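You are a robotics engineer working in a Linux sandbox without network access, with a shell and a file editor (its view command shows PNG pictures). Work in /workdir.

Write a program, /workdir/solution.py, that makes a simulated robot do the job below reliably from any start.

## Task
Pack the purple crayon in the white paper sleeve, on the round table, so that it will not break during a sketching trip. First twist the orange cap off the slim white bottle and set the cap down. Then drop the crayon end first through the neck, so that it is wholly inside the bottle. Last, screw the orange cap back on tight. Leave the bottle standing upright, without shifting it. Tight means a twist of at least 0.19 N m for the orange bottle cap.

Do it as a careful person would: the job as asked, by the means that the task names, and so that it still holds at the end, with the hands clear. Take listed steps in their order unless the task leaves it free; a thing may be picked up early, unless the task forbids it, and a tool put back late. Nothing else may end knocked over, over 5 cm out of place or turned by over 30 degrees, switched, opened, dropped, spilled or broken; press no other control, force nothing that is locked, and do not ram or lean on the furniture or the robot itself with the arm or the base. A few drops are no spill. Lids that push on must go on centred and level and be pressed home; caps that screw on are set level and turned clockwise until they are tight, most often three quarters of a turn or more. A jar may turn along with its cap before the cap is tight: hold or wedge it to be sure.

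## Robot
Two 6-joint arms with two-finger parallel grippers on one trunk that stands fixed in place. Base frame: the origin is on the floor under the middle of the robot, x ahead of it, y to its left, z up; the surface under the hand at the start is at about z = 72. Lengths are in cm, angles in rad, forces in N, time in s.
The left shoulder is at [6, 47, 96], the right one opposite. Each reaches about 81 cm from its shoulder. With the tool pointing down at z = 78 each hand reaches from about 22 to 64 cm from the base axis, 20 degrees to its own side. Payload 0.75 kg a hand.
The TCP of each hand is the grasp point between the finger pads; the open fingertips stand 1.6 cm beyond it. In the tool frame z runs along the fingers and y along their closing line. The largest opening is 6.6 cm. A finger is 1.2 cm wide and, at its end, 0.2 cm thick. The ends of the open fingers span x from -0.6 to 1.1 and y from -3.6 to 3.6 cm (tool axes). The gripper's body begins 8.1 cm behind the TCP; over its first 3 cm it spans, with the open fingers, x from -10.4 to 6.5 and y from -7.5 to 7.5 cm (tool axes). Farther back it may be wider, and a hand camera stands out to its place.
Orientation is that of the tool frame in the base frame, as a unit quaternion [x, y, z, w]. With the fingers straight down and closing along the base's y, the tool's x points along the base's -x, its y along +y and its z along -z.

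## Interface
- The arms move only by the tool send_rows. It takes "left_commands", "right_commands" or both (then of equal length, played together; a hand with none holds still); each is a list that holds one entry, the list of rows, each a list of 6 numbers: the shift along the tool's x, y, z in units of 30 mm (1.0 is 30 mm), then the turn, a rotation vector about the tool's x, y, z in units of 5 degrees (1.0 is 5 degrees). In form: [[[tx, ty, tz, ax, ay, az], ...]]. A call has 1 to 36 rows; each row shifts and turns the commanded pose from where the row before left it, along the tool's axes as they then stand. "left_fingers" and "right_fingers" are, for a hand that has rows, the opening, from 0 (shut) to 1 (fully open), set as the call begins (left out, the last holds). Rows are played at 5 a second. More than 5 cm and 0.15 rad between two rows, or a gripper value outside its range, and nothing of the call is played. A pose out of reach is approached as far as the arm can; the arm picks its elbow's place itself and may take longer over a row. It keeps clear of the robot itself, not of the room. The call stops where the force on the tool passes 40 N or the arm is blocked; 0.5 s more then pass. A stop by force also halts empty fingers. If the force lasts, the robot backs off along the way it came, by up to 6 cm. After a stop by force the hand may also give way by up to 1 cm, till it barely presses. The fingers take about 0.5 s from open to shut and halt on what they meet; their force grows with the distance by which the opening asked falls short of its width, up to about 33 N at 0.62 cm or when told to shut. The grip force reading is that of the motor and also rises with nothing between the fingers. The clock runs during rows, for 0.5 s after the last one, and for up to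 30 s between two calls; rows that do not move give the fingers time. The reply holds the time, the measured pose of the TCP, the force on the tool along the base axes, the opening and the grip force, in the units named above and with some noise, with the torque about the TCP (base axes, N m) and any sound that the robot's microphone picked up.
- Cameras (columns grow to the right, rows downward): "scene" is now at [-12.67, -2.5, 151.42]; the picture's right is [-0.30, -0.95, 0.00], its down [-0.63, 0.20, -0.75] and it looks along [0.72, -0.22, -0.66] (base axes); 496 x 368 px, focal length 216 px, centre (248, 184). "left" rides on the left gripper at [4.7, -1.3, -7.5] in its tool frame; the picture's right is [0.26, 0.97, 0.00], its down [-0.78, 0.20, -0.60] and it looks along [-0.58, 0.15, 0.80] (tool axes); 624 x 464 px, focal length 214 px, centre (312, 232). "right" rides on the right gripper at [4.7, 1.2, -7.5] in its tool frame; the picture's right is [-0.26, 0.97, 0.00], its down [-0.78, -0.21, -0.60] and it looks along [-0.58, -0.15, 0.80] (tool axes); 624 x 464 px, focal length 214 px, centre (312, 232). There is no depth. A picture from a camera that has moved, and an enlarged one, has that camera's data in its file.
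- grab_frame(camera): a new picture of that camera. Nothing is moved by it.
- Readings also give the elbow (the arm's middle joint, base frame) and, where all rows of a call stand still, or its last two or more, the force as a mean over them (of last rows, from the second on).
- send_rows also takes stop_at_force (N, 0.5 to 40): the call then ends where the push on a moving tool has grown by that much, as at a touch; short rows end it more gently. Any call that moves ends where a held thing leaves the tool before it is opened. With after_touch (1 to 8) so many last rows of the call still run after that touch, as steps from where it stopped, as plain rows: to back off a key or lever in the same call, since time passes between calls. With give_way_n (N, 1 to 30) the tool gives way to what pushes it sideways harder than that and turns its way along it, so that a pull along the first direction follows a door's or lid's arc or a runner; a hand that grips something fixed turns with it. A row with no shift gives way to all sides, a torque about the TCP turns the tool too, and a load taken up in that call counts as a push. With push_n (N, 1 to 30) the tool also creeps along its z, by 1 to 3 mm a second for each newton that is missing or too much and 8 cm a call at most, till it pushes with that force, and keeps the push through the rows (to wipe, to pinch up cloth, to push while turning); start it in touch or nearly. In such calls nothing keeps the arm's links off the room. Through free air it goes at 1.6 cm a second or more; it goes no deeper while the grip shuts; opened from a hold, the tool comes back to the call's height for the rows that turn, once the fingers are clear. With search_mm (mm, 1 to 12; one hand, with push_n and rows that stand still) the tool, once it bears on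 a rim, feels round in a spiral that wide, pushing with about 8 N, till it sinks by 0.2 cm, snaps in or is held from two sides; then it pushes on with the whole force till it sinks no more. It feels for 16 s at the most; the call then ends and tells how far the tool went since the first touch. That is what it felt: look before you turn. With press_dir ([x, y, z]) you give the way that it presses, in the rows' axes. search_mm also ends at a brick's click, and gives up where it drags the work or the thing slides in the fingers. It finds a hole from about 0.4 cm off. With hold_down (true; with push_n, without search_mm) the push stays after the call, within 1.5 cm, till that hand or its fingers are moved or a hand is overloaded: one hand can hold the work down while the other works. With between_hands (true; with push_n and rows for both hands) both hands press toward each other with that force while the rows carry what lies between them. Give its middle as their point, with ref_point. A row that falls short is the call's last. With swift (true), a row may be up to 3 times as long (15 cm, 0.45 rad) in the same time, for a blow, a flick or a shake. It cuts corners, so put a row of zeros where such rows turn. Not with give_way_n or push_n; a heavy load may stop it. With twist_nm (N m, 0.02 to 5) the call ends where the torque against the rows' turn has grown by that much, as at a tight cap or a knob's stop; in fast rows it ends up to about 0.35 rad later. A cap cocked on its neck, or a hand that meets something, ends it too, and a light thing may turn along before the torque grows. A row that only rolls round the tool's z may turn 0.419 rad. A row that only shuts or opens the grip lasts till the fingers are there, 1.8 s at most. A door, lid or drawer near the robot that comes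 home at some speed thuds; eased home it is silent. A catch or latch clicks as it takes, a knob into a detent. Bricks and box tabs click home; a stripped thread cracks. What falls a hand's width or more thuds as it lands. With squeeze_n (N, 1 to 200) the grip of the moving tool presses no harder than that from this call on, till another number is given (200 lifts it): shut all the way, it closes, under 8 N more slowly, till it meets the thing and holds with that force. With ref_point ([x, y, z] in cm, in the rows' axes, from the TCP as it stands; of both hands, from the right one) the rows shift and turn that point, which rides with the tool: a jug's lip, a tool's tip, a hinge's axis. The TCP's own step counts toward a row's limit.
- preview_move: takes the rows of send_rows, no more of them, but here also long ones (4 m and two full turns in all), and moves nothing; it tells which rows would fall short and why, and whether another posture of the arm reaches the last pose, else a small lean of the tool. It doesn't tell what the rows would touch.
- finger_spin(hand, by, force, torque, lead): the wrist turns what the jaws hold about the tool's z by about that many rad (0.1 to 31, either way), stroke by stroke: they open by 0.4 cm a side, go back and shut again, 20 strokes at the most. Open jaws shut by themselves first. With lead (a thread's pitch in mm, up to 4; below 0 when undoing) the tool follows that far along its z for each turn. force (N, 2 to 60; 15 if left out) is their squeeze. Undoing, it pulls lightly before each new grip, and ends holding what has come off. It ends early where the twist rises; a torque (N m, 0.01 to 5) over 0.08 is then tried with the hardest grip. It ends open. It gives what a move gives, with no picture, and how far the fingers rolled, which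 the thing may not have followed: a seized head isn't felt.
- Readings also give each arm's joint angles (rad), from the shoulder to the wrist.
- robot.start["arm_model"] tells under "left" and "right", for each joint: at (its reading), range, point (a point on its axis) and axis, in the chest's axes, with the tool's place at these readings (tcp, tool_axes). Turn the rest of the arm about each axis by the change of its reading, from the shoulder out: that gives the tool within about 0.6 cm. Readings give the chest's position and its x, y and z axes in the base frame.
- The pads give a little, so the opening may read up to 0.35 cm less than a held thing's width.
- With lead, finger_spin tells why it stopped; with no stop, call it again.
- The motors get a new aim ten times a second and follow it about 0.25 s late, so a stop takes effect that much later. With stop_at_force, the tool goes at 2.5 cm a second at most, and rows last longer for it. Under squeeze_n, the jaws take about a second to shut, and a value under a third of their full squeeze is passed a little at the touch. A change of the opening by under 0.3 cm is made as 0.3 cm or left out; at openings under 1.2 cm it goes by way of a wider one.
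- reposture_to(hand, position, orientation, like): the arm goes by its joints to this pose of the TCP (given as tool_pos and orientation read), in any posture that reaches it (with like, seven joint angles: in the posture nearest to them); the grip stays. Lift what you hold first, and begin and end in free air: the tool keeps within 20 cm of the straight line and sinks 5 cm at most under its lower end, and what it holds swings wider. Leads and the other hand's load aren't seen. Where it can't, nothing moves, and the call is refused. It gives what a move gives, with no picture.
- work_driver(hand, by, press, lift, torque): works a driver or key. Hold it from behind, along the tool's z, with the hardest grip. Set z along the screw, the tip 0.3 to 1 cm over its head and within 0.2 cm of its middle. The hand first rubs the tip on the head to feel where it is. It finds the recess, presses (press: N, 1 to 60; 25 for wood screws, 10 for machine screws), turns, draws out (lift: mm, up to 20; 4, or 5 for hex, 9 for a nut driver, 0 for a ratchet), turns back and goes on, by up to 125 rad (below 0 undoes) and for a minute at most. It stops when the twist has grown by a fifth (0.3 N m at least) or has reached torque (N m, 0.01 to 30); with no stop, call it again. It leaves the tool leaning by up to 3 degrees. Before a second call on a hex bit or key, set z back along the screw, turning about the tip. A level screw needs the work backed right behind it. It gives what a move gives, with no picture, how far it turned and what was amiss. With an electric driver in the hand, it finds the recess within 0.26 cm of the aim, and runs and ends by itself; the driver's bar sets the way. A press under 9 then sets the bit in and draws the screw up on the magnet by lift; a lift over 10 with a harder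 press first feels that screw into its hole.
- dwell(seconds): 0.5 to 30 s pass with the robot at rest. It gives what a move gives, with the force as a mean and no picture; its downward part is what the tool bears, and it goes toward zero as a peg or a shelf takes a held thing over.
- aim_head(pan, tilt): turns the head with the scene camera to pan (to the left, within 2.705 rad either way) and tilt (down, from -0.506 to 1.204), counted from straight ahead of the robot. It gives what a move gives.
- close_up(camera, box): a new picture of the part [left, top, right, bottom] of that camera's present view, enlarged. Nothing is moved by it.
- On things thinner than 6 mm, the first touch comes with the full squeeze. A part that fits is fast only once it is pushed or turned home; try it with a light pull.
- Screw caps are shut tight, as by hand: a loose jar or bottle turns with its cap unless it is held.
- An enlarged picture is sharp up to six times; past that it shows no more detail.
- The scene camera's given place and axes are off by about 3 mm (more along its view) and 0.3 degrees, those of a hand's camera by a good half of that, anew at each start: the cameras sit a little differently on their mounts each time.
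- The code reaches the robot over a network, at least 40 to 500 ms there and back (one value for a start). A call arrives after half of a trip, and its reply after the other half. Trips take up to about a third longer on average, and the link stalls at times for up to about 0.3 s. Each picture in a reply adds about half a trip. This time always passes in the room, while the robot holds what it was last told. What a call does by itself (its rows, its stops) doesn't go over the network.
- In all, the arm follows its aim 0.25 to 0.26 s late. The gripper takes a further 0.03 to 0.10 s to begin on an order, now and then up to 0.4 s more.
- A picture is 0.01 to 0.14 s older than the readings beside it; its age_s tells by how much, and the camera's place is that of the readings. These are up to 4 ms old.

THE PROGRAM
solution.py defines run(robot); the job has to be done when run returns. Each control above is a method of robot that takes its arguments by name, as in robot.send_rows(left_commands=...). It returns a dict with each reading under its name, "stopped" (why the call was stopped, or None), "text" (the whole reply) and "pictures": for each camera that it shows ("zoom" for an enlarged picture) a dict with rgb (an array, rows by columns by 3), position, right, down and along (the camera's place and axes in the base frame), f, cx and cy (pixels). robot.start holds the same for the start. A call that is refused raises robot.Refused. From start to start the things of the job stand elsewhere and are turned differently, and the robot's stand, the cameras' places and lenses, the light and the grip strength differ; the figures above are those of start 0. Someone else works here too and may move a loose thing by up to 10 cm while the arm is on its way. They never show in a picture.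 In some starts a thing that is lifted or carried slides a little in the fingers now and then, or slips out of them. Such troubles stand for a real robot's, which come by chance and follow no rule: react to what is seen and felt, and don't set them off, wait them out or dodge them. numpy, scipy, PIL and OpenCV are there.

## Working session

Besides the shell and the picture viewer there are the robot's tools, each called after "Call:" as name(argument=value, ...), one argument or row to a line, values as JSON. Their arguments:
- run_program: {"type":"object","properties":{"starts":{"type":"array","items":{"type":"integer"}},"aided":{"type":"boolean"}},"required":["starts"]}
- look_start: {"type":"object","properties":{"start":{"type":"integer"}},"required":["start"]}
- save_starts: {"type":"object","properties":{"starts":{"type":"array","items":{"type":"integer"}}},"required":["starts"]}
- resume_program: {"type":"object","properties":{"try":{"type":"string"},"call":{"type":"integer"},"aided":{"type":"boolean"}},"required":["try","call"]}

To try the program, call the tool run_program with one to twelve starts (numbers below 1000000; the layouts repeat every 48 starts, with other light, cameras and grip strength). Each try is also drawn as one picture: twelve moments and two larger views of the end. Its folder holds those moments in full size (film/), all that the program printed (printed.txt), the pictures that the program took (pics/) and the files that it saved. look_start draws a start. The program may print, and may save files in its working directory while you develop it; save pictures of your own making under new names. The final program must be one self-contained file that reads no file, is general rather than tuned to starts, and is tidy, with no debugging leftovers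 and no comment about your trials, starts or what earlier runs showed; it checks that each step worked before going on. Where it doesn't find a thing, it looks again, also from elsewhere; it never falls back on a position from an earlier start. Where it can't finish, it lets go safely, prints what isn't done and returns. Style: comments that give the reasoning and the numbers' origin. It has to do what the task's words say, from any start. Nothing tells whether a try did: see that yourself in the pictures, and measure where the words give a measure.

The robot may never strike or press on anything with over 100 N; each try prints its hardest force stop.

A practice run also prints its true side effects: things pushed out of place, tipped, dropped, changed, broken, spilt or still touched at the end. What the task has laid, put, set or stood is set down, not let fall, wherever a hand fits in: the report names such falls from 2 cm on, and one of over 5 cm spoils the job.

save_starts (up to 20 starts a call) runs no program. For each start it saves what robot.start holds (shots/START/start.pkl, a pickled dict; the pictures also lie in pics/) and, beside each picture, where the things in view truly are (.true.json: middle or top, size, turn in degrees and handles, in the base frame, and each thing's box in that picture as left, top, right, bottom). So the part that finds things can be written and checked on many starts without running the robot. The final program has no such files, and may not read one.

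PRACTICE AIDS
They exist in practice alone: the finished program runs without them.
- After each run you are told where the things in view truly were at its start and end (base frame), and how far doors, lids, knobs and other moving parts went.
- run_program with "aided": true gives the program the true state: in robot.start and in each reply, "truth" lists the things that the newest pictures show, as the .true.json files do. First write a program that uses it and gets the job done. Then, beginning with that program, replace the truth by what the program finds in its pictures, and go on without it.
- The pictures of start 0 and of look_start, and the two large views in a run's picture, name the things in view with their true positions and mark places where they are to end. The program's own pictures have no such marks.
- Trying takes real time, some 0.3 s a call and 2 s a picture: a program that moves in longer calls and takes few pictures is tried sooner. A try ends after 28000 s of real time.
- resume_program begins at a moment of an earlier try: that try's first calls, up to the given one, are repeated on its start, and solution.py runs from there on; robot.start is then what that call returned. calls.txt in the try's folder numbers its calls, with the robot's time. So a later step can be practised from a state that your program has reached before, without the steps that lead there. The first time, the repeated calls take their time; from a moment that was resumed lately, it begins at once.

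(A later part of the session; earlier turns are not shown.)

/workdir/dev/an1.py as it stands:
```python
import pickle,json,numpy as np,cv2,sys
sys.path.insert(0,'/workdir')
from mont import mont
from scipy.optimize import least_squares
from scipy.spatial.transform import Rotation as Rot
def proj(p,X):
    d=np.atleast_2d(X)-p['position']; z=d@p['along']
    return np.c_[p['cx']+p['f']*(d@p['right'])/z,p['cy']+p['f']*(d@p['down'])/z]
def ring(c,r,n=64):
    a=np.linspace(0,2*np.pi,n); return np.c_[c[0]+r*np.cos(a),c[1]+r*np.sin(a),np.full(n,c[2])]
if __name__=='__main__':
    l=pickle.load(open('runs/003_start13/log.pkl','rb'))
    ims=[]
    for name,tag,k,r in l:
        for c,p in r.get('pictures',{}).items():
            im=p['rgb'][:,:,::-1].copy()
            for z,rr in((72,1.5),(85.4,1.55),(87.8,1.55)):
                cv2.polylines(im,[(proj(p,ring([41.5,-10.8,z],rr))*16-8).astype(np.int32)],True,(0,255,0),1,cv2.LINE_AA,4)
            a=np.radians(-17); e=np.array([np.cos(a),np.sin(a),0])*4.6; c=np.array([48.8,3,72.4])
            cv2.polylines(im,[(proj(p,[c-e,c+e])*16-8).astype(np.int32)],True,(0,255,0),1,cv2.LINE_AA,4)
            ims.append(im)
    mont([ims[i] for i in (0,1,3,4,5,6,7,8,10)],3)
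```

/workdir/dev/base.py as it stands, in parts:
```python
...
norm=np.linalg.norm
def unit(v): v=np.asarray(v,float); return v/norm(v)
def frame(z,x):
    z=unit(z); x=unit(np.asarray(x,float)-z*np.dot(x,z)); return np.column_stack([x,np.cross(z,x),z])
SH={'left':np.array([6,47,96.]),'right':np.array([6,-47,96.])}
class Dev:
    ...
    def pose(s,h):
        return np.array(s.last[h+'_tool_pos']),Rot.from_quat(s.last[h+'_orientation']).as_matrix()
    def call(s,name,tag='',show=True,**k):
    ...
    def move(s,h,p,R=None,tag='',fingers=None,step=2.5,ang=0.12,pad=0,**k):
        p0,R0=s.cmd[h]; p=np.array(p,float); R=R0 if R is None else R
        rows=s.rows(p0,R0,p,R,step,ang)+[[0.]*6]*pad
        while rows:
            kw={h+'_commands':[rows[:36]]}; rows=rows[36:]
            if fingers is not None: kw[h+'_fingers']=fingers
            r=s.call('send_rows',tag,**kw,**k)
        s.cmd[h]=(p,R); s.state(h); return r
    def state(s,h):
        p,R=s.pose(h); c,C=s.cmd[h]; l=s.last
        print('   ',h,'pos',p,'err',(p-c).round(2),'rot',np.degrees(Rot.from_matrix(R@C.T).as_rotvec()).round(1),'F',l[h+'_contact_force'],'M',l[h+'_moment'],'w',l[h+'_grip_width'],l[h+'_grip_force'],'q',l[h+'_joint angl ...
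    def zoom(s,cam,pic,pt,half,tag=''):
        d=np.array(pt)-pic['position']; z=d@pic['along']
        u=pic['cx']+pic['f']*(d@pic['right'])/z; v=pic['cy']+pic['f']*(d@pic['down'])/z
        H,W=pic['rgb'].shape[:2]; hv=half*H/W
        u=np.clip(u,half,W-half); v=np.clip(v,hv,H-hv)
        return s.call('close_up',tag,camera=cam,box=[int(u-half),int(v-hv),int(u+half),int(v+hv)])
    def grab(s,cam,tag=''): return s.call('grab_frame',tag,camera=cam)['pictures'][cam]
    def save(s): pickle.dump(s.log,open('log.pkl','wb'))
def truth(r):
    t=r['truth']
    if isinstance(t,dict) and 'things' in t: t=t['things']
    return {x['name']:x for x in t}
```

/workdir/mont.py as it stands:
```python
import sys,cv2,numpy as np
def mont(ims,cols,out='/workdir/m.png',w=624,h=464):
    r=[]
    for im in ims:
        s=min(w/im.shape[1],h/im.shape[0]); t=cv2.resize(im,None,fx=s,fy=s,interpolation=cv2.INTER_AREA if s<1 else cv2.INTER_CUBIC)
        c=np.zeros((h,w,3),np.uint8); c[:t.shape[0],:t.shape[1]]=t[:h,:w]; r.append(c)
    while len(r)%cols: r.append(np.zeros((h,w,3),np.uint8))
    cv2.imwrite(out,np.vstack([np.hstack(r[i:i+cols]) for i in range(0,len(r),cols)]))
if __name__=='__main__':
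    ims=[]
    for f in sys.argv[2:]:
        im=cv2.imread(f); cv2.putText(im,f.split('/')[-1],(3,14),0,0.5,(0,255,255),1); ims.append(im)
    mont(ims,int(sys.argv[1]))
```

View /workdir/m.png

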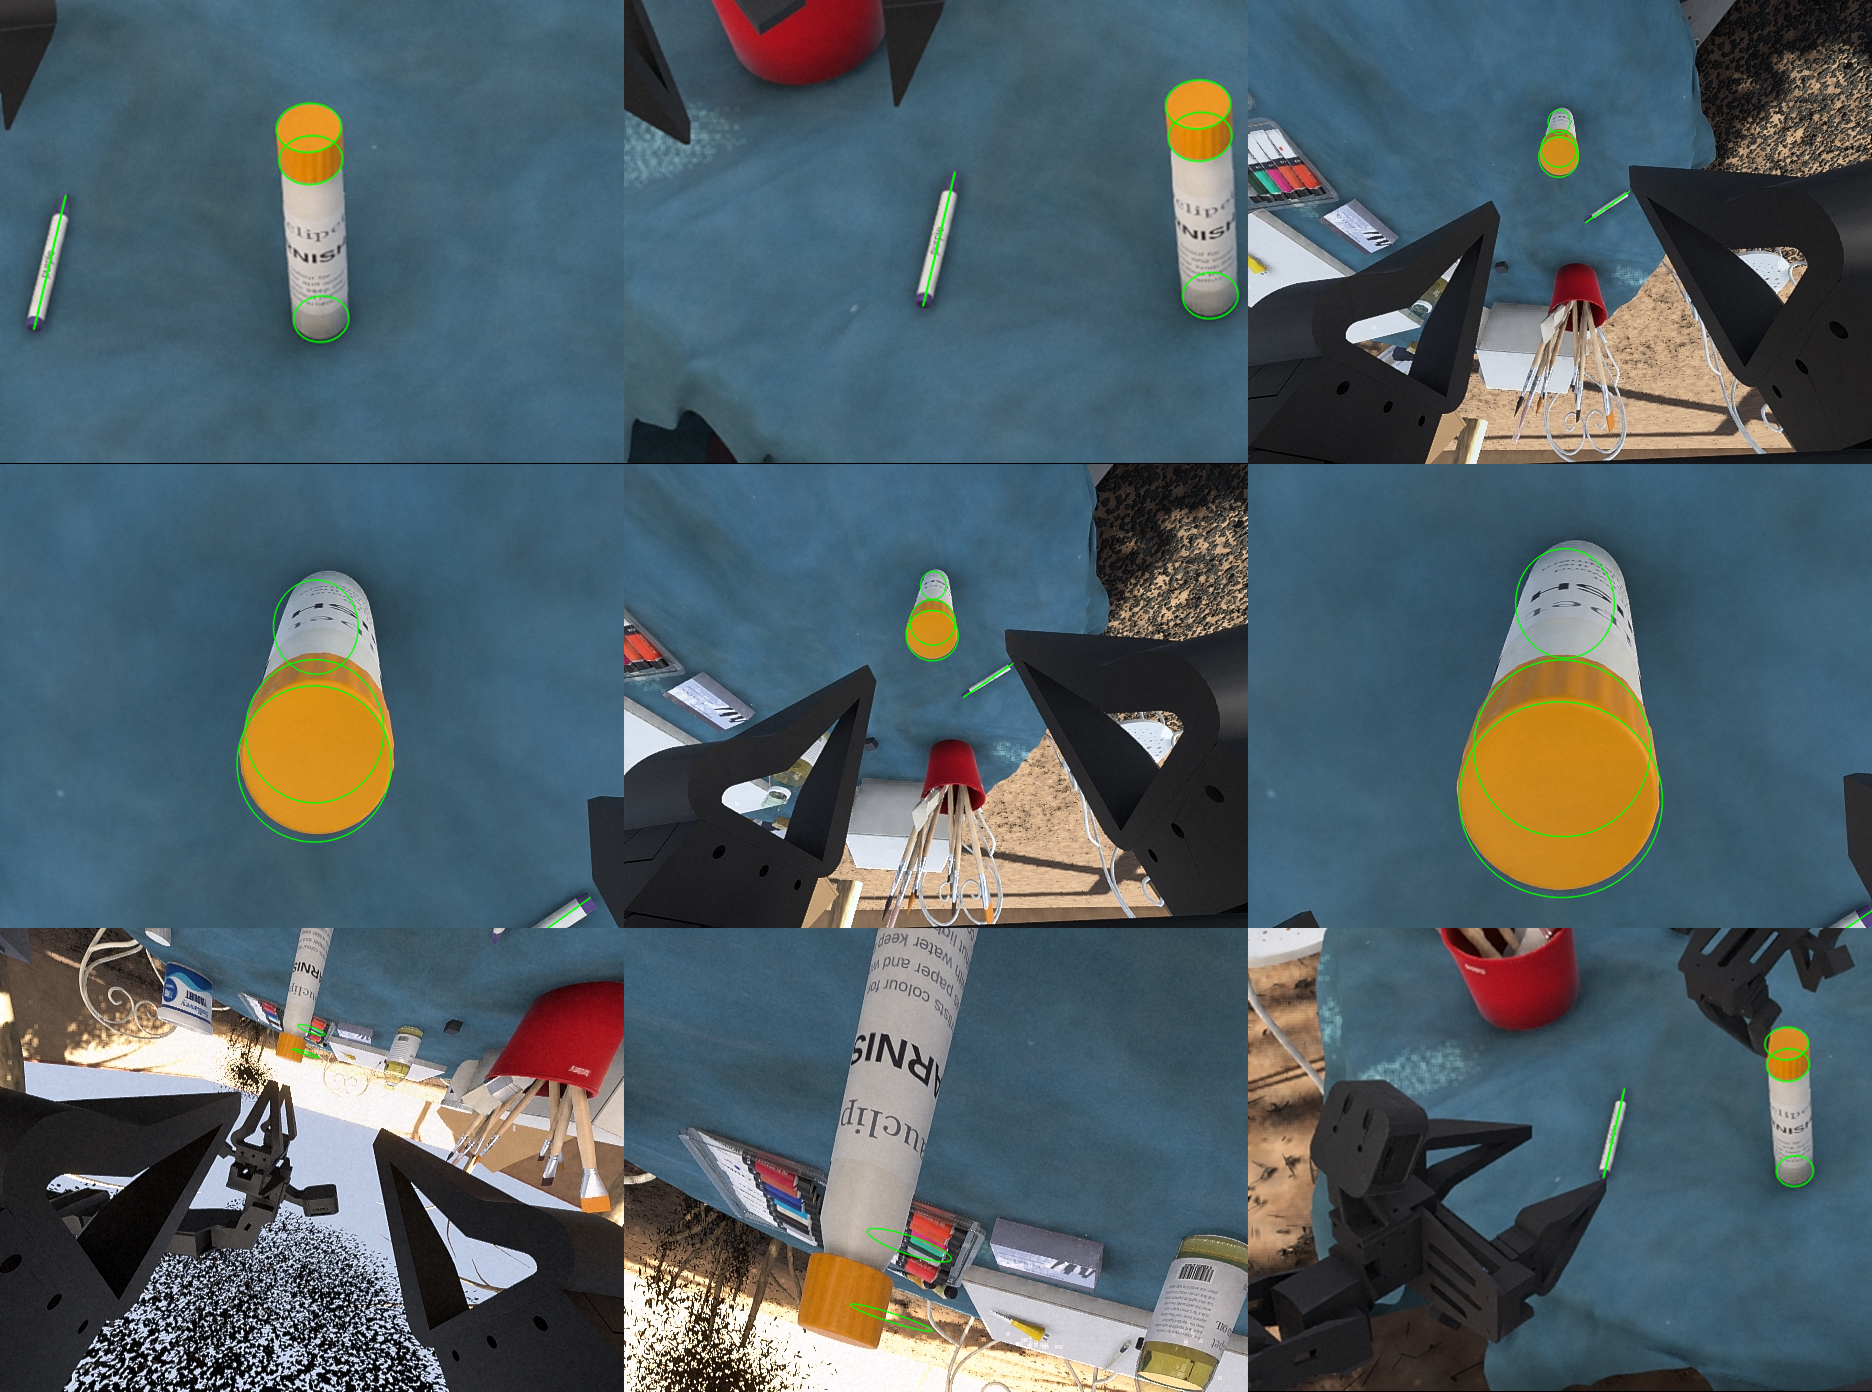

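```bash
cd /workdir; cat > dev/kin.py <<'E'
class Chain:
    def __init__(s,m,chest):
        s.at=np.array(m['at']); s.rng=np.array(m['range']); s.pt=np.array(m['point'])+chest
        s.ax=np.array(m['axis']); s.p0=np.array(m['tcp'])+chest
        s.R0=Rot.from_matrix(np.array(m['tool_axes']).T).as_matrix(); s.live=[i for i in range(7) if norm(s.ax[i])>0.5]
        s.ax[s.live]/=norm(s.ax[s.live],axis=1)[:,None]
    def fk(s,q):
        R=np.eye(3); t=np.zeros(3); A=np.zeros((7,3)); P=np.zeros((7,3))
        for i in s.live:
            A[i]=R@s.ax[i]; P[i]=R@s.pt[i]+t
            Q=cv2.Rodrigues(s.ax[i]*(q[i]-s.at[i]))[0]; t=t+R@(s.pt[i]-Q@s.pt[i]); R=R@Q
        p=R@s.p0+t
        return p,R@s.R0,np.vstack([np.cross(A,p-P).T,A.T])
    def ik(s,p,R,q):
        q=np.array(q,float)
        for _ in range(100):
            a,A,J=s.fk(q); e=np.r_[p-a,20*Rot.from_matrix(R@A.T).as_rotvec()]
            if norm(e)<1e-3: break
            J[3:]*=20; dq=np.linalg.solve(J.T@J+0.05*np.eye(7),J.T@e); dq*=min(1,0.3/np.abs(dq).max())
            q=np.clip(q+dq,s.rng[:,0],s.rng[:,1])
        return q,norm(e)
def quat(R): return [float(v) for v in Rot.from_matrix(R).as_quat()]
def side_frame(h,b,pitch):
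    v=unit((np.array(b)-SH[h])*[1,1,0]); a=np.radians(pitch); z=v*np.cos(a)-np.array([0,0,1])*np.sin(a)
    return frame(z,-v*np.sin(a)-np.array([0,0,1])*np.cos(a)),v
def repost(d,ch,h,p,R,seed,tag=''):
    p=np.array(p,float); q=np.array(seed,float); v=p-SH[h]; q[0]=np.arctan2(v[1],v[0])*(1 if h=='right' else -1)
    q,e=ch[h].ik(p,R,q); print('ik',q.round(2),e)
    r=d.call('reposture_to',tag,hand=h,position=[float(x) for x in p],orientation=quat(R),like=[float(x) for x in q])
    if r: d.cmd[h]=(p,R); d.state(h); print([l for l in r['text'].split('\n') if not l.startswith(('left_','right_','chest','head','time'))])
E
cat > dev/e2.py <<'E'
def run(robot):
    d=Dev(robot); ch={h:Chain(robot.start['arm_model'][h],np.array(robot.start['chest position'])) for h in SH}
    rec=[]
    def note(h,tag):
        q=np.array(d.last[h+'_joint angles']); qc,_=ch[h].ik(*d.cmd[h],q); qm,_=ch[h].ik(*d.pose(h),q); J=ch[h].fk(q)[2]
        tau=J.T@np.r_[np.array(d.last[h+'_contact_force'])/100,d.last[h+'_moment']]
        rec.append((h,tag,d.last['time_s'],d.cmd[h],d.pose(h),qc,qm,q,tau))
    def steps(h):
        p=d.cmd[h][0]
        for ax in range(3):
            for k in (1,1,1,1,-1,-1,-1,-1,-1,-1,1,1):
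                p=p+0.3*k*np.eye(3)[ax]; d.move(h,p,pad=2); note(h,'ax%d %d'%(ax,k))
        for i in range(3): d.call('dwell',seconds=3); note(h,'dwell')
    try:
        T=truth(robot.start); b=np.array(T['empty varnish bottle']['centre']); c=np.array(T['crayon']['centre'])
        R,u=side_frame('right',b,90)
        d.move('right',[b[0],b[1],93],R,'above'); note('right','go')
        steps('right')
        Rl,v=side_frame('left',b,10)
        repost(d,ch,'left',np.r_[b[:2],92]-v*14,Rl,[0,0.3,0,1.8,0,-0.8,0]); note('left','go')
        d.move('left',np.r_[b[:2],81]-v*6,Rl,'pre2'); note('left','go')
        steps('left')
        p=d.grab('left'); d.zoom('left',p,[b[0],b[1],84],140)
        p=d.grab('scene'); d.zoom('scene',p,d.pose('left')[0],60)
        p=d.grab('right')
    finally: d.save(); pickle.dump(rec,open('rec.pkl','wb'))
E
cat dev/base.py dev/kin.py dev/e2.py > solution.py
```

```text
(no output)
```

Call:
run_program(
  starts=[13],
  aided=true,
)

```text
start 13: the program ran to its end; ended at 144 s after 86 calls; force stops 0; side effects: none; picture: runs/004_start13/film.png
truly, at the start (base frame, cm): empty varnish bottle middle [41.5, -10.8, 79.5], turned -142.0 degrees; crayon middle [48.8, 3.0, 72.4], turned -17.0 degrees; orange bottle cap middle [41.5, -10.8, 86.6], turned -142.0 degrees
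truly, at the end (base frame, cm): empty varnish bottle middle [41.5, -10.8, 79.5], turned -142.0 degrees; crayon middle [48.8, 3.0, 72.4], turned -17.0 degrees; orange bottle cap middle [41.5, -10.8, 86.6], turned -142.0 degrees; narrow white paintbrush middle [65.7, 7.6, 79.2], turned -157.0 degrees; red brush pot middle [66.7, 9.0, 77.0], turned -135.0 degrees; wide white paintbrush middle [68.7, 7.6, 79.3], turned -138.0 degrees; black round paintbrush middle [70.6, 4.9, 84.4], turned -153.0 degrees; fine round paintbrush middle [70.8, 6.0, 83.2], turned -130.0 degrees; dark putty eraser middle [72.5, -6.4, 72.9]; small dark flat paintbrush middle [70.0, 12.4, 81.7], turned -114.0 degrees; capped round paintbrush middle [71.9, 6.4, 85.7], turned -147.0 degrees; orange round paintbrush middle [72.1, 8.5, 84.0], turned -142.0 degrees; medium flat paintbrush middle [70.7, 11.4, 82.1], turned -99.0 degrees; wide orange flat paintbrush middle [69.0, 14.6, 83.9], turned -107.0 degrees; dark flat paintbrush middle [70.5, 13.2, 83.5], turned -115.0 degrees; linseed oil bottle middle [76.3, -16.3, 79.1], turned -170.0 degrees
[-0.35, -0.16, 0.14] w 6.6 0.1 q [1.025, 0.901, 0.0, 1.735, 0.005, -0.848, -0.005]
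== 70 send_rows  0.6s t 117.0 stopped None []
    left pos [37.93 -5.22 79.61] err [-0.43  0.47 -2.59] rot [ 2.2  1.1 -0.1] F [4.2, -10.7, -13.1] M [-0.38, -0.2, 0.06] w 6.6 0.0 q [1.023, 0.894, 0.0, 1.738, 0.002, -0.843, -0.005]
== 71 send_rows  0.8s t 118.5 stopped None []
    left pos [37.93 -5.2  79.63] err [-0.43  0.49 -2.27] rot [ 2.2  1.1 -0.1] F [4.5, -8.7, -7.3] M [0.34, 0.25, 0.03] w 6.6 0.0 q [1.023, 0.894, 0.0, 1.74, 0.002, -0.843, -0.005]
== 72 send_rows  0.7s t 120.0 stopped None []
    left pos [37.95 -5.22 79.73] err [-0.41  0.47 -1.87] rot [2.  1.  0.1] F [1.1, -3.6, -2.3] M [0.39, 0.24, 0.06] w 6.6 0.0 q [1.023, 0.894, 0.0, 1.74, 0.002, -0.848, -0.005]
== 73 send_rows  0.7s t 121.5 stopped None []
    left pos [37.98 -5.26 79.83] err [-0.38  0.43 -1.47] rot [ 1.7  0.9 -0.1] F [-3.7, 4.0, 4.1] M [0.39, 0.28, 0.1] w 6.6 0.0 q [1.023, 0.894, 0.0, 1.74, 0.002, -0.853, -0.005]
== 74 send_rows  0.7s t 123.0 stopped None []
    left pos [38.   -5.28 79.96] err [-0.36  0.41 -1.04] rot [ 1.4  0.7 -0. ] F [-4.1, 7.2, 6.9] M [0.36, 0.24, -0.03] w 6.6 0.1 q [1.023, 0.894, 0.0, 1.738, 0.002, -0.859, -0.005]
== 75 send_rows  0.7s t 124.5 stopped None []
    left pos [38.05 -5.35 79.79] err [-0.31  0.34 -0.91] rot [ 1.4  0.7 -0. ] F [-5.8, 10.4, 8.5] M [0.38, 0.18, -0.1] w 6.6 0.0 q [1.023, 0.899, 0.0, 1.733, 0.002, -0.86, -0.005]
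== 76 send_rows  0.8s t 126.0 stopped None []
    left pos [38.03 -5.3  79.52] err [-0.33  0.39 -0.88] rot [ 1.4  0.7 -0. ] F [-5.2, 9.2, 9.9] M [0.4, 0.22, -0.09] w 6.6 0.0 q [1.023, 0.906, 0.0, 1.733, 0.003, -0.866, -0.005]
== 77 send_rows  0.7s t 127.5 stopped None []
    left pos [38.04 -5.33 79.55] err [-0.32  0.36 -1.15] rot [1.4 0.7 0. ] F [-2.3, 4.6, 2.5] M [-0.11, -0.1, -0.02] w 6.6 0.0 q [1.023, 0.906, 0.0, 1.731, 0.003, -0.866, -0.005]
== 78 send_rows  0.7s t 129.0 stopped None []
    left pos [38.05 -5.33 79.52] err [-0.31  0.36 -1.48] rot [1.5 0.7 0. ] F [-1.0, 2.2, -0.5] M [-0.33, -0.25, 0.02] w 6.6 0.2 q [1.023, 0.906, 0.0, 1.731, 0.002, -0.864, -0.005]
== 79 dwell  1.7s t 132.9 stopped None []
== 80 dwell  1.9s t 136.8 stopped None []
== 81 dwell  1.7s t 140.7 stopped None []
== 82 grab_frame  1.1s t None stopped None ['left']
== 83 close_up  1.0s t None stopped None ['zoom']
== 84 grab_frame  0.6s t None stopped None ['scene']
== 85 close_up  0.5s t None stopped None ['zoom']
== 86 grab_frame  0.8s t None stopped None ['right']
```

```bash
cd /workdir; grep -A4 "^ik" runs/004_start13/printed.txt | cut -c1-300; python3 -c "
import pickle,numpy as np
np.set_printoptions(linewidth=200,suppress=True)
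r=pickle.load(open('runs/004_start13/rec.pkl','rb'))
L=[0,1,3,4,5,6]
for h,tag,t,c,m,qc,qm,q,tau in r:
    print(h[0],tag.ljust(7),'err',(m[0]-c[0]).round(2),'pos',m[0],'dq',((qc-qm)[L]*1000).round().astype(int),'q',(q[L]*1000).astype(int),'tau',tau[L].round(2))
"; cd runs/004_start13/pics; ls; python3 ../../../mont.py 3 $(ls *.png | tail -5)
```

```text
ik [ 1.02  0.43  0.    2.14  0.   -0.83 -0.  ] 2.046822823612291e-06
== 41 reposture_to  2.0s t 73.1 stopped None []
    left pos [33.99  1.17 90.23] err [-0.18  0.04 -1.77] rot [ 1.8  1.3 -0.1] F [5.6, -9.7, -6.2] M [0.37, 0.26, 0.01] w 6.6 0.0 q [1.023, 0.463, 0.0, 2.138, 0.002, -0.815, 0.0]
[]
== 42 send_rows pre2 1.0s t 75.2 stopped None []
r go      err [-0.31 -0.19  0.47] pos [ 41.19 -10.99  93.47] dq [ -1  12  -5  -2 -13  -1] q [ 796  555 1182    2 1412    2] tau [0.58 2.08 6.49 0.1  4.69 0.01]
r ax0 1   err [-0.15 -0.02  0.3 ] pos [ 41.65 -10.82  93.3 ] dq [ 0  6 -1 -5 -6  0] q [ 792  569 1161    3 1412   -3] tau [ 0.49  2.96  7.22  0.09  4.6  -0.  ]
r ax0 1   err [-0.25  0.03  0.18] pos [ 41.85 -10.77  93.18] dq [-2  7 -6 -5 -1 -2] q [ 789  576 1152    3 1414   -5] tau [ 0.56  2.42  6.72  0.1   4.4  -0.  ]
r ax0 1   err [-0.16  0.05  0.14] pos [ 42.24 -10.75  93.14] dq [-2  1  3 -2 -8 -2] q [ 785  590 1129    2 1424  -10] tau [0.76 2.92 6.98 0.41 4.41 0.04]
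r ax0 1   err [-0.18  0.12  0.07] pos [ 42.52 -10.68  93.07] dq [-4 -1  4 -2 -7 -4] q [ 782  602 1112    2 1431  -14] tau [0.47 2.67 6.93 0.27 4.54 0.04]
r ax0 -1  err [ 0.08  0.08 -0.04] pos [ 42.48 -10.72  92.96] dq [  1 -11  17  -3 -14   1] q [ 782  602 1115    2 1431  -14] tau [-0.59 -2.55 -4.04 -0.09 -2.06  0.02]
r ax0 -1  err [ 0.13 -0.04 -0.43] pos [ 42.23 -10.84  92.57] dq [  3 -18  17  -2 -15   3] q [ 784  602 1129    2 1426  -10] tau [-0.03 -2.25 -4.92  0.09 -2.94  0.  ]
r ax0 -1  err [ 0.13 -0.1  -0.9 ] pos [ 41.93 -10.9   92.1 ] dq [  4 -27  16  -2 -14   2] q [ 787  602 1147    2 1419   -7] tau [-0.33 -1.47 -5.27 -0.04 -3.66 -0.02]
r ax0 -1  err [ 0.11 -0.06 -1.17] pos [ 41.61 -10.86  91.83] dq [  3 -34  19  -2 -17   3] q [ 792  600 1157    2 1415   -2] tau [-0.4  -1.71 -6.09 -0.08 -4.18 -0.01]
r ax0 -1  err [ 0.19 -0.12 -1.46] pos [ 41.39 -10.92  91.54] dq [  5 -40  20  -2 -15   5] q [ 794  600 1168    2 1410    0] tau [-0.76 -1.06 -6.48 -0.22 -4.81 -0.01]
r ax0 -1  err [ 0.07 -0.11 -1.55] pos [ 40.97 -10.91  91.45] dq [  4 -39  15  -3 -13   4] q [ 801  592 1187    2 1401    5] tau [-0.33 -1.36 -6.86  0.   -4.92 -0.  ]
r ax0 1   err [-0.23 -0.1  -1.51] pos [ 40.97 -10.9   91.49] dq [ -1 -30   0  -2  -6  -1] q [ 801  590 1187    2 1401    5] tau [-0.08  2.41  1.19  0.03 -0.21  0.04]
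r ax0 1   err [-0.28 -0.03 -1.17] pos [ 41.22 -10.83  91.83] dq [ -3 -23   0  -2  -6  -1] q [ 798  590 1175    2 1407    2] tau [ 0.45  1.73  0.84  0.24 -0.01  0.04]
r ax1 1   err [-0.12 -0.18 -0.89] pos [ 41.38 -10.68  92.11] dq [  2 -14  -6  -2  -1   2] q [ 798  590 1168    2 1407    2] tau [-0.58  2.82  4.86 -0.15  2.61 -0.04]
r ax1 1   err [ 0.02 -0.22 -0.45] pos [ 41.52 -10.42  92.55] dq [ 4 -5 -6 -2  1  4] q [ 799  590 1152    2 1412    3] tau [-0.13  2.75  5.64 -0.01  3.26 -0.02]
r ax1 1   err [ 0.03 -0.2   0.  ] pos [ 41.53 -10.1   93.  ] dq [ 4  4 -7 -3  2  4] q [ 805  590 1136    2 1417    9] tau [ 0.14  2.31  6.12  0.07  3.93 -0.06]
r ax1 1   err [-0.03 -0.12  0.19] pos [41.47 -9.72 93.19] dq [ 2  6 -4 -2 -1  2] q [ 810  595 1121    2 1426   14] tau [-0.46  2.38  6.9  -0.1   4.62 -0.01]
r ax1 -1  err [-0.02  0.2   0.15] pos [41.48 -9.7  93.15] dq [-2 -4 11 -2 -7 -2] q [ 810  597 1121    2 1424   14] tau [ 0.37 -2.86 -3.48  0.23 -1.4   0.03]
r ax1 -1  err [ 0.    0.29 -0.1 ] pos [41.5  -9.91 92.9 ] dq [ -4 -13  18   0 -10  -3] q [ 808  597 1129    0 1421   10] tau [ 0.73 -1.65 -2.81  0.35 -1.46  0.04]
r ax1 -1  err [-0.02  0.27 -0.56] pos [ 41.48 -10.23  92.44] dq [ -4 -21  17  -1  -9  -2] q [ 803  597 1145    0 1414    5] tau [ 0.74 -2.42 -5.06  0.33 -2.97  0.05]
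r ax1 -1  err [-0.09  0.16 -1.05] pos [ 41.41 -10.64  91.95] dq [ -3 -26   9   0  -5  -4] q [ 798  595 1162    0 1408    2] tau [ 0.55 -1.74 -5.7   0.26 -3.8   0.03]
r ax1 -1  err [-0.11  0.18 -1.35] pos [ 41.39 -10.92  91.65] dq [ -4 -35  15   0 -10  -5] q [ 794  595 1173    0 1405   -2] tau [ 0.05 -1.08 -6.35  0.09 -4.66  0.05]
r ax1 -1  err [-0.07  0.09 -1.53] pos [ 41.43 -11.31  91.47] dq [ -2 -38  13  -1  -9  -2] q [ 789  590 1190    0 1396   -7] tau [ 0.05 -1.23 -6.86  0.1  -4.98  0.04]
r ax1 1   err [-0.07 -0.21 -1.49] pos [ 41.43 -11.31  91.51] dq [  1 -29  -1   1  -3   1] q [ 789  588 1190    0 1396   -7] tau [-0.34  2.29  0.53 -0.14 -0.82 -0.02]
r ax1 1   err [-0.05 -0.43 -1.38] pos [ 41.45 -11.23  91.62] dq [  5 -20 -12   0   2   5] q [ 789  588 1187    0 1398   -5] tau [-0.26  3.76  3.9  -0.06  1.27 -0.01]
r ax2 1   err [-0.08 -0.29 -1.33] pos [ 41.42 -11.09  91.97] dq [  3 -23  -6   0  -2   2] q [ 792  588 1175    0 1410   -2] tau [-0.34  3.57  3.78 -0.07  1.23  0.01]
r ax2 1   err [-0.06 -0.24 -1.38] pos [ 41.44 -11.04  92.22] dq [  3 -23  -8  -1   3   3] q [ 792  586 1168    0 1415   -2] tau [-0.27  3.89  3.97 -0.11  1.23 -0.02]
r ax2 1   err [ 0.01 -0.16 -1.28] pos [ 41.51 -10.96  92.62] dq [  2 -24  -2   0   0   2] q [ 792  586 1155    0 1428   -2] tau [-0.15  3.43  3.44  0.01  1.01 -0.01]
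r ax2 1   err [-0.08 -0.17 -1.49] pos [ 41.42 -10.97  92.71] dq [  1 -26  -6   0   1   1] q [ 794  586 1152    0 1435   -2] tau [-0.44  3.69  3.56 -0.17  0.96 -0.03]
r ax2 -1  err [-0.07 -0.14 -1.14] pos [ 41.43 -10.94  92.76] dq [  1 -23   1  -1  -6   1] q [ 794  586 1152    0 1433   -2] tau [-0.42  1.77  1.23 -0.13  0.39 -0.01]
r ax2 -1  err [ 0.06 -0.02 -0.83] pos [ 41.56 -10.82  92.77] dq [  1 -22   9   0  -7   1] q [ 794  585 1152    0 1424   -2] tau [-0.09 -1.06 -3.26  0.04 -2.07 -0.  ]
r ax2 -1  err [ 0.14  0.06 -0.51] pos [ 41.64 -10.74  92.79] dq [  2 -19  15  -1  -9   1] q [ 794  585 1152    0 1417   -2] tau [-0.01 -1.89 -4.05  0.03 -2.31 -0.01]
r ax2 -1  err [ 0.13  0.07 -0.45] pos [ 41.63 -10.73  92.55] dq [  1 -17  14   0  -8   1] q [ 794  585 1161    0 1408   -2] tau [-0.37 -2.18 -4.82 -0.12 -2.83  0.01]
r ax2 -1  err [ 0.12  0.06 -0.26] pos [ 41.62 -10.74  92.44] dq [  1 -15  17   0 -13   1] q [ 794  585 1164    0 1403   -2] tau [-0.01 -1.52 -2.57 -0.02 -1.24 -0.03]
r ax2 -1  err [ 0.13  0.04 -0.22] pos [ 41.63 -10.76  92.18] dq [  1 -13  15   1 -11   1] q [ 794  585 1173    0 1393   -2] tau [-0.18 -1.84 -4.05 -0.05 -2.32 -0.02]
r ax2 1   err [ 0.12  0.02 -0.53] pos [ 41.62 -10.78  92.17] dq [  1 -15   7   1  -1   1] q [ 794  585 1175    0 1393   -2] tau [ 0.02  0.26 -1.09  0.02 -1.27 -0.01]
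r ax2 1   err [-0.03 -0.11 -0.81] pos [ 41.47 -10.91  92.19] dq [  1 -17   2   0  -4   1] q [ 794  585 1173    0 1403   -2] tau [-0.35  2.77  3.54 -0.13  1.41 -0.  ]
r dwell   err [ 0.01 -0.06 -0.68] pos [ 41.51 -10.86  92.32] dq [  1 -15   3   0  -3   1] q [ 794  583 1171    0 1405   -2] tau [ 0.32  1.98  2.12  0.14  0.62 -0.01]
r dwell   err [ 0.02 -0.03 -0.62] pos [ 41.52 -10.83  92.38] dq [  1 -16   6   0  -6   0] q [ 794  583 1169    0 1405   -2] tau [-0.1   1.97  1.64 -0.04  0.29 -0.03]
r dwell   err [ 0.03 -0.01 -0.57] pos [ 41.53 -10.81  92.43] dq [  1 -16   9   0  -8   0] q [ 794  583 1168    0 1405   -2] tau [-0.29  1.34  1.17 -0.11  0.24  0.01]
l go      err [-0.18  0.04 -1.77] pos [33.99  1.17 90.23] dq [ -2 -31   2   1 -10  -3] q [1022  463 2138    2 -815    0] tau [ 0.14  3.13 -0.74 -0.02  1.18  0.03]
l go      err [-0.23  0.34 -0.68] pos [38.13 -5.35 80.32] dq [  1  -3 -12   6  -4  -3] q [1020  888 1738   -2 -860   -2] tau [ 1.05 -2.86  0.92 -0.16 -1.3   0.08]
l ax0 1   err [-0.35  0.28 -0.71] pos [38.31 -5.41 80.29] dq [ -3  -4 -12  -3  -3   4] q [1018  892 1731   -5 -857   -2] tau [ 0.67 -2.95  1.03 -0.09 -1.38  0.04]
l ax0 1   err [-0.31  0.34 -0.7 ] pos [38.65 -5.35 80.3 ] dq [ -1  -3 -13   0  -2   3] q [1008  894 1726  -14 -853    3] tau [ 0.26 -2.77  1.22 -0.01 -1.32  0.04]
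l ax0 1   err [-0.32  0.38 -0.63] pos [38.94 -5.31 80.37] dq [ -1  -1 -16   0  -2   3] q [1004  894 1719  -23 -850    9] tau [ 0.43 -2.57  1.37 -0.03 -1.25  0.06]
l ax0 1   err [-0.34  0.38 -0.65] pos [39.22 -5.31 80.35] dq [ -1  -1 -16   0  -1   3] q [ 998  897 1712  -30 -845   12] tau [ 0.61 -2.19  1.58 -0.08 -1.11  0.06]
l ax0 -1  err [-0.01  0.38 -0.65] pos [39.25 -5.31 80.35] dq [ 3 -5 -8  1 -4  0] q [ 998  897 1712  -26 -845   12] tau [-0.82 -2.64 -0.64  0.11 -0.79 -0.08]
l ax0 -1  err [ 0.06  0.22 -0.65] pos [39.02 -5.47 80.35] dq [ 3 -7  0  0 -9  0] q [1004  899 1712  -17 -846    9] tau [-0.52 -1.81 -2.26  0.06 -0.19 -0.05]
l ax0 -1  err [ 0.06  0.11 -0.64] pos [38.72 -5.58 80.36] dq [  1  -9   4  -4 -11   1] q [1012  899 1716   -7 -852    3] tau [-0.81 -2.12 -2.35  0.13 -0.27 -0.05]
l ax0 -1  err [ 0.06  0.22 -0.88] pos [38.42 -5.47 80.12] dq [  3 -13   3   2  -8  -1] q [1018  899 1724   -2 -857    0] tau [-0.56 -2.2  -2.58  0.04 -0.3  -0.09]
l ax0 -1  err [ 0.02  0.21 -1.01] pos [38.08 -5.48 79.99] dq [  2 -16   4   1  -9  -2] q [1025  899 1730    9 -860   -3] tau [-0.83 -1.28 -2.14  0.12 -0.01 -0.07]
l ax0 -1  err [ 0.06  0.2  -1.06] pos [37.82 -5.49 79.94] dq [  2 -17   6  -1 -10   0] q [1030  899 1735   14 -867   -7] tau [-0.61 -1.53 -2.38  0.06 -0.08 -0.06]
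l ax0 1   err [-0.28  0.2  -1.09] pos [37.78 -5.49 79.91] dq [ -3 -16  -2  -2  -3   2] q [1028  899 1735   10 -867   -7] tau [ 0.82 -1.13 -0.74 -0.09 -0.29  0.07]
l ax0 1   err [-0.42  0.32 -1.18] pos [37.94 -5.37 79.82] dq [ -4 -15  -9  -4   1   5] q [1025  899 1735    5 -866   -5] tau [ 0.47 -1.46  0.86 -0.04 -0.86  0.02]
l ax1 1   err [-0.33  0.08 -1.19] pos [38.03 -5.31 79.81] dq [ -5 -18   2  -5  -9   5] q [1020  899 1737    2 -864   -3] tau [ 0.42 -0.12 -1.81 -0.01  0.31  0.05]
l ax1 1   err [-0.34  0.23 -1.5 ] pos [38.02 -4.86 79.5 ] dq [ -4 -21   0  -6 -11   6] q [1016  899 1749   -5 -871    0] tau [ 0.67  0.64 -1.58 -0.09  0.64  0.04]
l ax1 1   err [-0.38  0.19 -1.66] pos [37.98 -4.6  79.34] dq [ -5 -25   3  -6 -10   5] q [1014  899 1758   -9 -878    2] tau [ 0.55  1.6  -1.08 -0.07  0.93  0.04]
l ax1 1   err [-0.32  0.32 -1.88] pos [38.04 -4.17 79.12] dq [ -2 -29   2   0  -9   2] q [1006  899 1770  -17 -885    5] tau [ 0.43  2.81 -0.64 -0.04  1.34  0.02]
l ax1 -1  err [-0.31  0.63 -1.87] pos [38.05 -4.16 79.13] dq [  3 -25 -10   6  -1   0] q [1006  899 1770  -17 -885    5] tau [-0.54  2.29  2.07  0.05  0.52 -0.06]
l ax1 -1  err [-0.19  0.63 -1.65] pos [38.17 -4.46 79.35] dq [  3 -21 -10   1  -2  -1] q [1008  899 1759  -12 -878    5] tau [-0.12 -0.2   2.07 -0.03 -0.48 -0.04]
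l ax1 -1  err [-0.2   0.67 -1.48] pos [38.16 -4.72 79.52] dq [  3 -17 -14   1   2  -2] q [1012  899 1751   -7 -873    3] tau [-0.26 -0.26  2.16  0.01 -0.52 -0.02]
l ax1 -1  err [-0.09  0.48 -1.13] pos [38.27 -5.21 79.87] dq [  3 -13  -8   2  -4  -2] q [1016  899 1735   -2 -862    2] tau [-0.65 -1.48  1.84  0.05 -0.91 -0.08]
l ax1 -1  err [-0.06  0.44 -0.91] pos [38.3  -5.55 80.09] dq [  3 -10  -8   2   0  -2] q [1020  899 1723    3 -855   -2] tau [-0.2  -2.19  1.52 -0.01 -1.13 -0.04]
l ax1 -1  err [-0.08  0.44 -0.8 ] pos [38.28 -5.85 80.2 ] dq [  4  -7 -10   4   0  -4] q [1025  902 1712    9 -848   -5] tau [-0.52 -3.31  0.83  0.06 -1.48 -0.04]
l ax1 1   err [-0.08  0.13 -0.81] pos [38.28 -5.86 80.19] dq [ -1 -11   2  -3  -9   1] q [1025  902 1710    9 -848   -5] tau [-0.32 -2.13 -1.46  0.08 -0.47  0.01]
l ax1 1   err [-0.18 -0.08 -0.96] pos [38.18 -5.77 80.04] dq [ -4 -16  10  -4 -14   3] q [1025  902 1717    5 -852   -5] tau [ 1.07 -0.28 -1.53 -0.15  0.35  0.08]
l ax2 1   err [-0.3   0.15 -1.53] pos [38.06 -5.54 79.77] dq [ -4 -25   4  -6  -7   5] q [1025  902 1724    5 -852   -5] tau [ 0.94  1.19 -1.27 -0.17  0.57  0.05]
l ax2 1   err [-0.41  0.36 -2.1 ] pos [37.95 -5.33 79.5 ] dq [ -4 -33   0  -8  -5   5] q [1025  902 1733    5 -852   -5] tau [ 0.79  3.9  -0.21 -0.12  1.28  0.06]
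l ax2 1   err [-0.45  0.44 -2.5 ] pos [37.91 -5.25 79.4 ] dq [ -5 -40   1  -8  -2   5] q [1025  901 1735    5 -848   -5] tau [ 1.16  5.54  0.36 -0.17  1.62  0.08]
l ax2 1   err [-0.43  0.47 -2.59] pos [37.93 -5.22 79.61] dq [ -3 -42   0  -3  -2   5] q [1022  894 1738    2 -843   -5] tau [ 1.16  5.74  0.59 -0.23  1.64  0.04]
l ax2 -1  err [-0.43  0.49 -2.27] pos [37.93 -5.2  79.63] dq [ -2 -33  -4  -3  -7   4] q [1022  894 1740    2 -843   -5] tau [ 0.4   3.28 -0.08 -0.06  1.42  0.04]
l ax2 -1  err [-0.41  0.47 -1.87] pos [37.95 -5.22 79.73] dq [ -4 -24  -7  -8  -7   7] q [1022  894 1740    2 -848   -5] tau [ 0.51  1.27  0.13 -0.09  0.75  0.01]
l ax2 -1  err [-0.38  0.43 -1.47] pos [37.98 -5.26 79.83] dq [ -2 -16 -10  -2  -7   3] q [1022  894 1740    2 -853   -5] tau [ 0.56 -1.16  0.7  -0.06 -0.1   0.06]
l ax2 -1  err [-0.36  0.41 -1.04] pos [38.   -5.28 79.96] dq [ -2  -7 -13  -3  -7   4] q [1022  894 1738    2 -859   -5] tau [-0.13 -2.47  0.57  0.02 -0.59  0.01]
l ax2 -1  err [-0.31  0.34 -0.91] pos [38.05 -5.35 79.79] dq [ -2  -5 -11  -3 -12   3] q [1022  899 1733    2 -860   -5] tau [-0.19 -2.88  1.1  -0.04 -0.77 -0.06]
l ax2 -1  err [-0.33  0.39 -0.88] pos [38.03 -5.3  79.52] dq [ -2  -3 -14  -3 -11   3] q [1022  906 1733    3 -866   -5] tau [-0.13 -3.87  0.29 -0.03 -1.06 -0.04]
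l ax2 1   err [-0.32  0.36 -1.15] pos [38.04 -5.33 79.55] dq [ -2 -12  -9  -4  -6   5] q [1022  906 1731    3 -866   -5] tau [-0.25 -0.84  0.55  0.04 -0.43 -0.03]
l ax2 1   err [-0.31  0.36 -1.48] pos [38.05 -5.33 79.52] dq [ -3 -20  -4  -5  -4   6] q [1022  906 1731    2 -864   -5] tau [-0.2   0.29  0.48  0.04 -0.22 -0.04]
l dwell   err [-0.29  0.36 -1.47] pos [38.07 -5.33 79.53] dq [ -2 -20  -4  -5  -4   6] q [1020  906 1731    2 -864   -5] tau [ 0.64  0.24  0.15 -0.15 -0.15 -0.  ]
l dwell   err [-0.28  0.36 -1.47] pos [38.08 -5.33 79.53] dq [ -2 -20  -4  -4  -4   6] q [1020  906 1730    2 -862   -5] tau [-0.33  0.49  0.05  0.06  0.02 -0.03]
l dwell   err [-0.27  0.36 -1.47] pos [38.09 -5.33 79.53] dq [ -2 -20  -4  -4  -5   5] q [1020  906 1730    2 -862   -5] tau [ 0.28  0.06  0.26 -0.05 -0.12  0.01]
000_left.json
000_left.png
000_right.json
000_right.png
000_scene.json
000_scene.png
104_left.json
104_left.png
105_zoom.json
105_zoom.png
106_scene.json
106_scene.png
107_zoom.json
107_zoom.png
108_right.json
108_right.png
```

View /workdir/m.png

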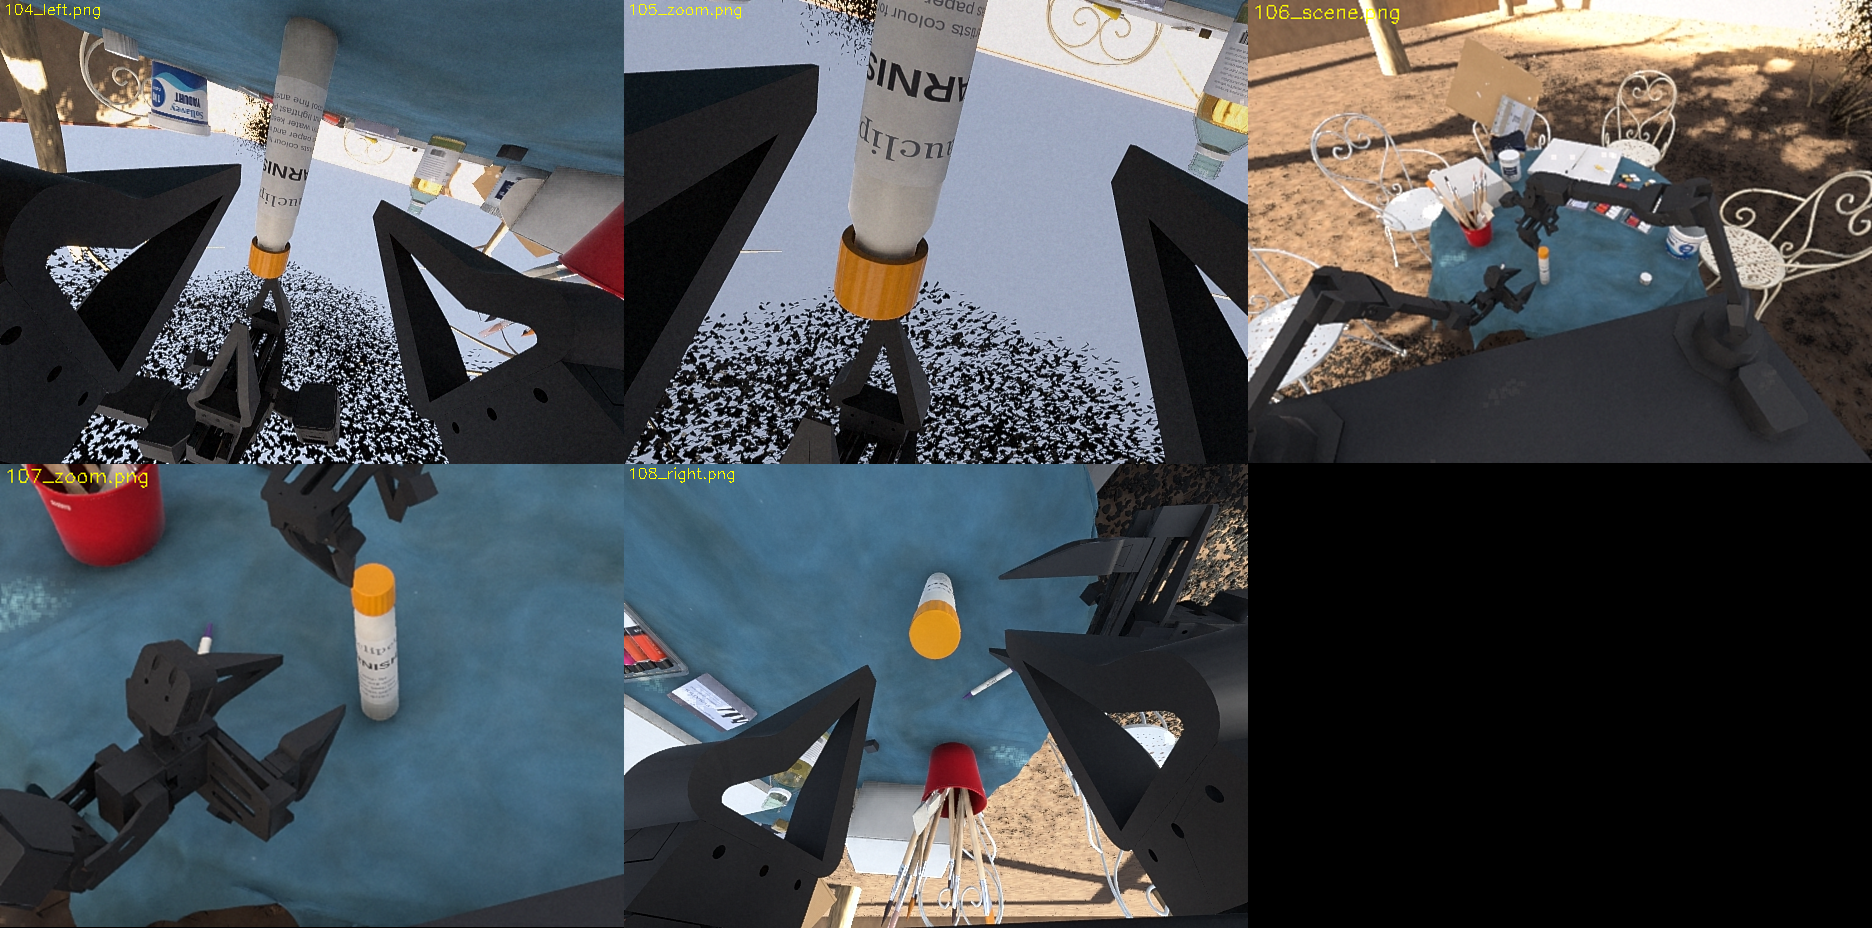

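```bash
cd /workdir; cat > dev/an2.py <<'E'
import pickle,json,numpy as np,cv2,sys
sys.path.insert(0,'/workdir'); sys.path.insert(0,'/workdir/dev')
from mont import mont
from an1 import proj
ims=[]
for s in range(34):
    st=pickle.load(open(f'shots/{s}/start.pkl','rb'))
    th={t['name']:t for t in json.load(open(f'shots/{s}/pics/000_scene.true.json'))['things']}
    p=st['pictures']['scene']; u,v=proj(p,[43,-5,76])[0].astype(int); k=p['f']/220
    im=p['rgb'][max(0,v-int(50*k)):v+int(45*k),u-int(65*k):u+int(65*k),::-1].copy()
    im=cv2.resize(im,(312,228),interpolation=cv2.INTER_CUBIC); cv2.putText(im,str(s),(3,14),0,0.5,(0,255,255),1); ims.append(im)
mont(ims,6,w=312,h=228)
E
python3 dev/an2.py
```

```text
(no output)
```

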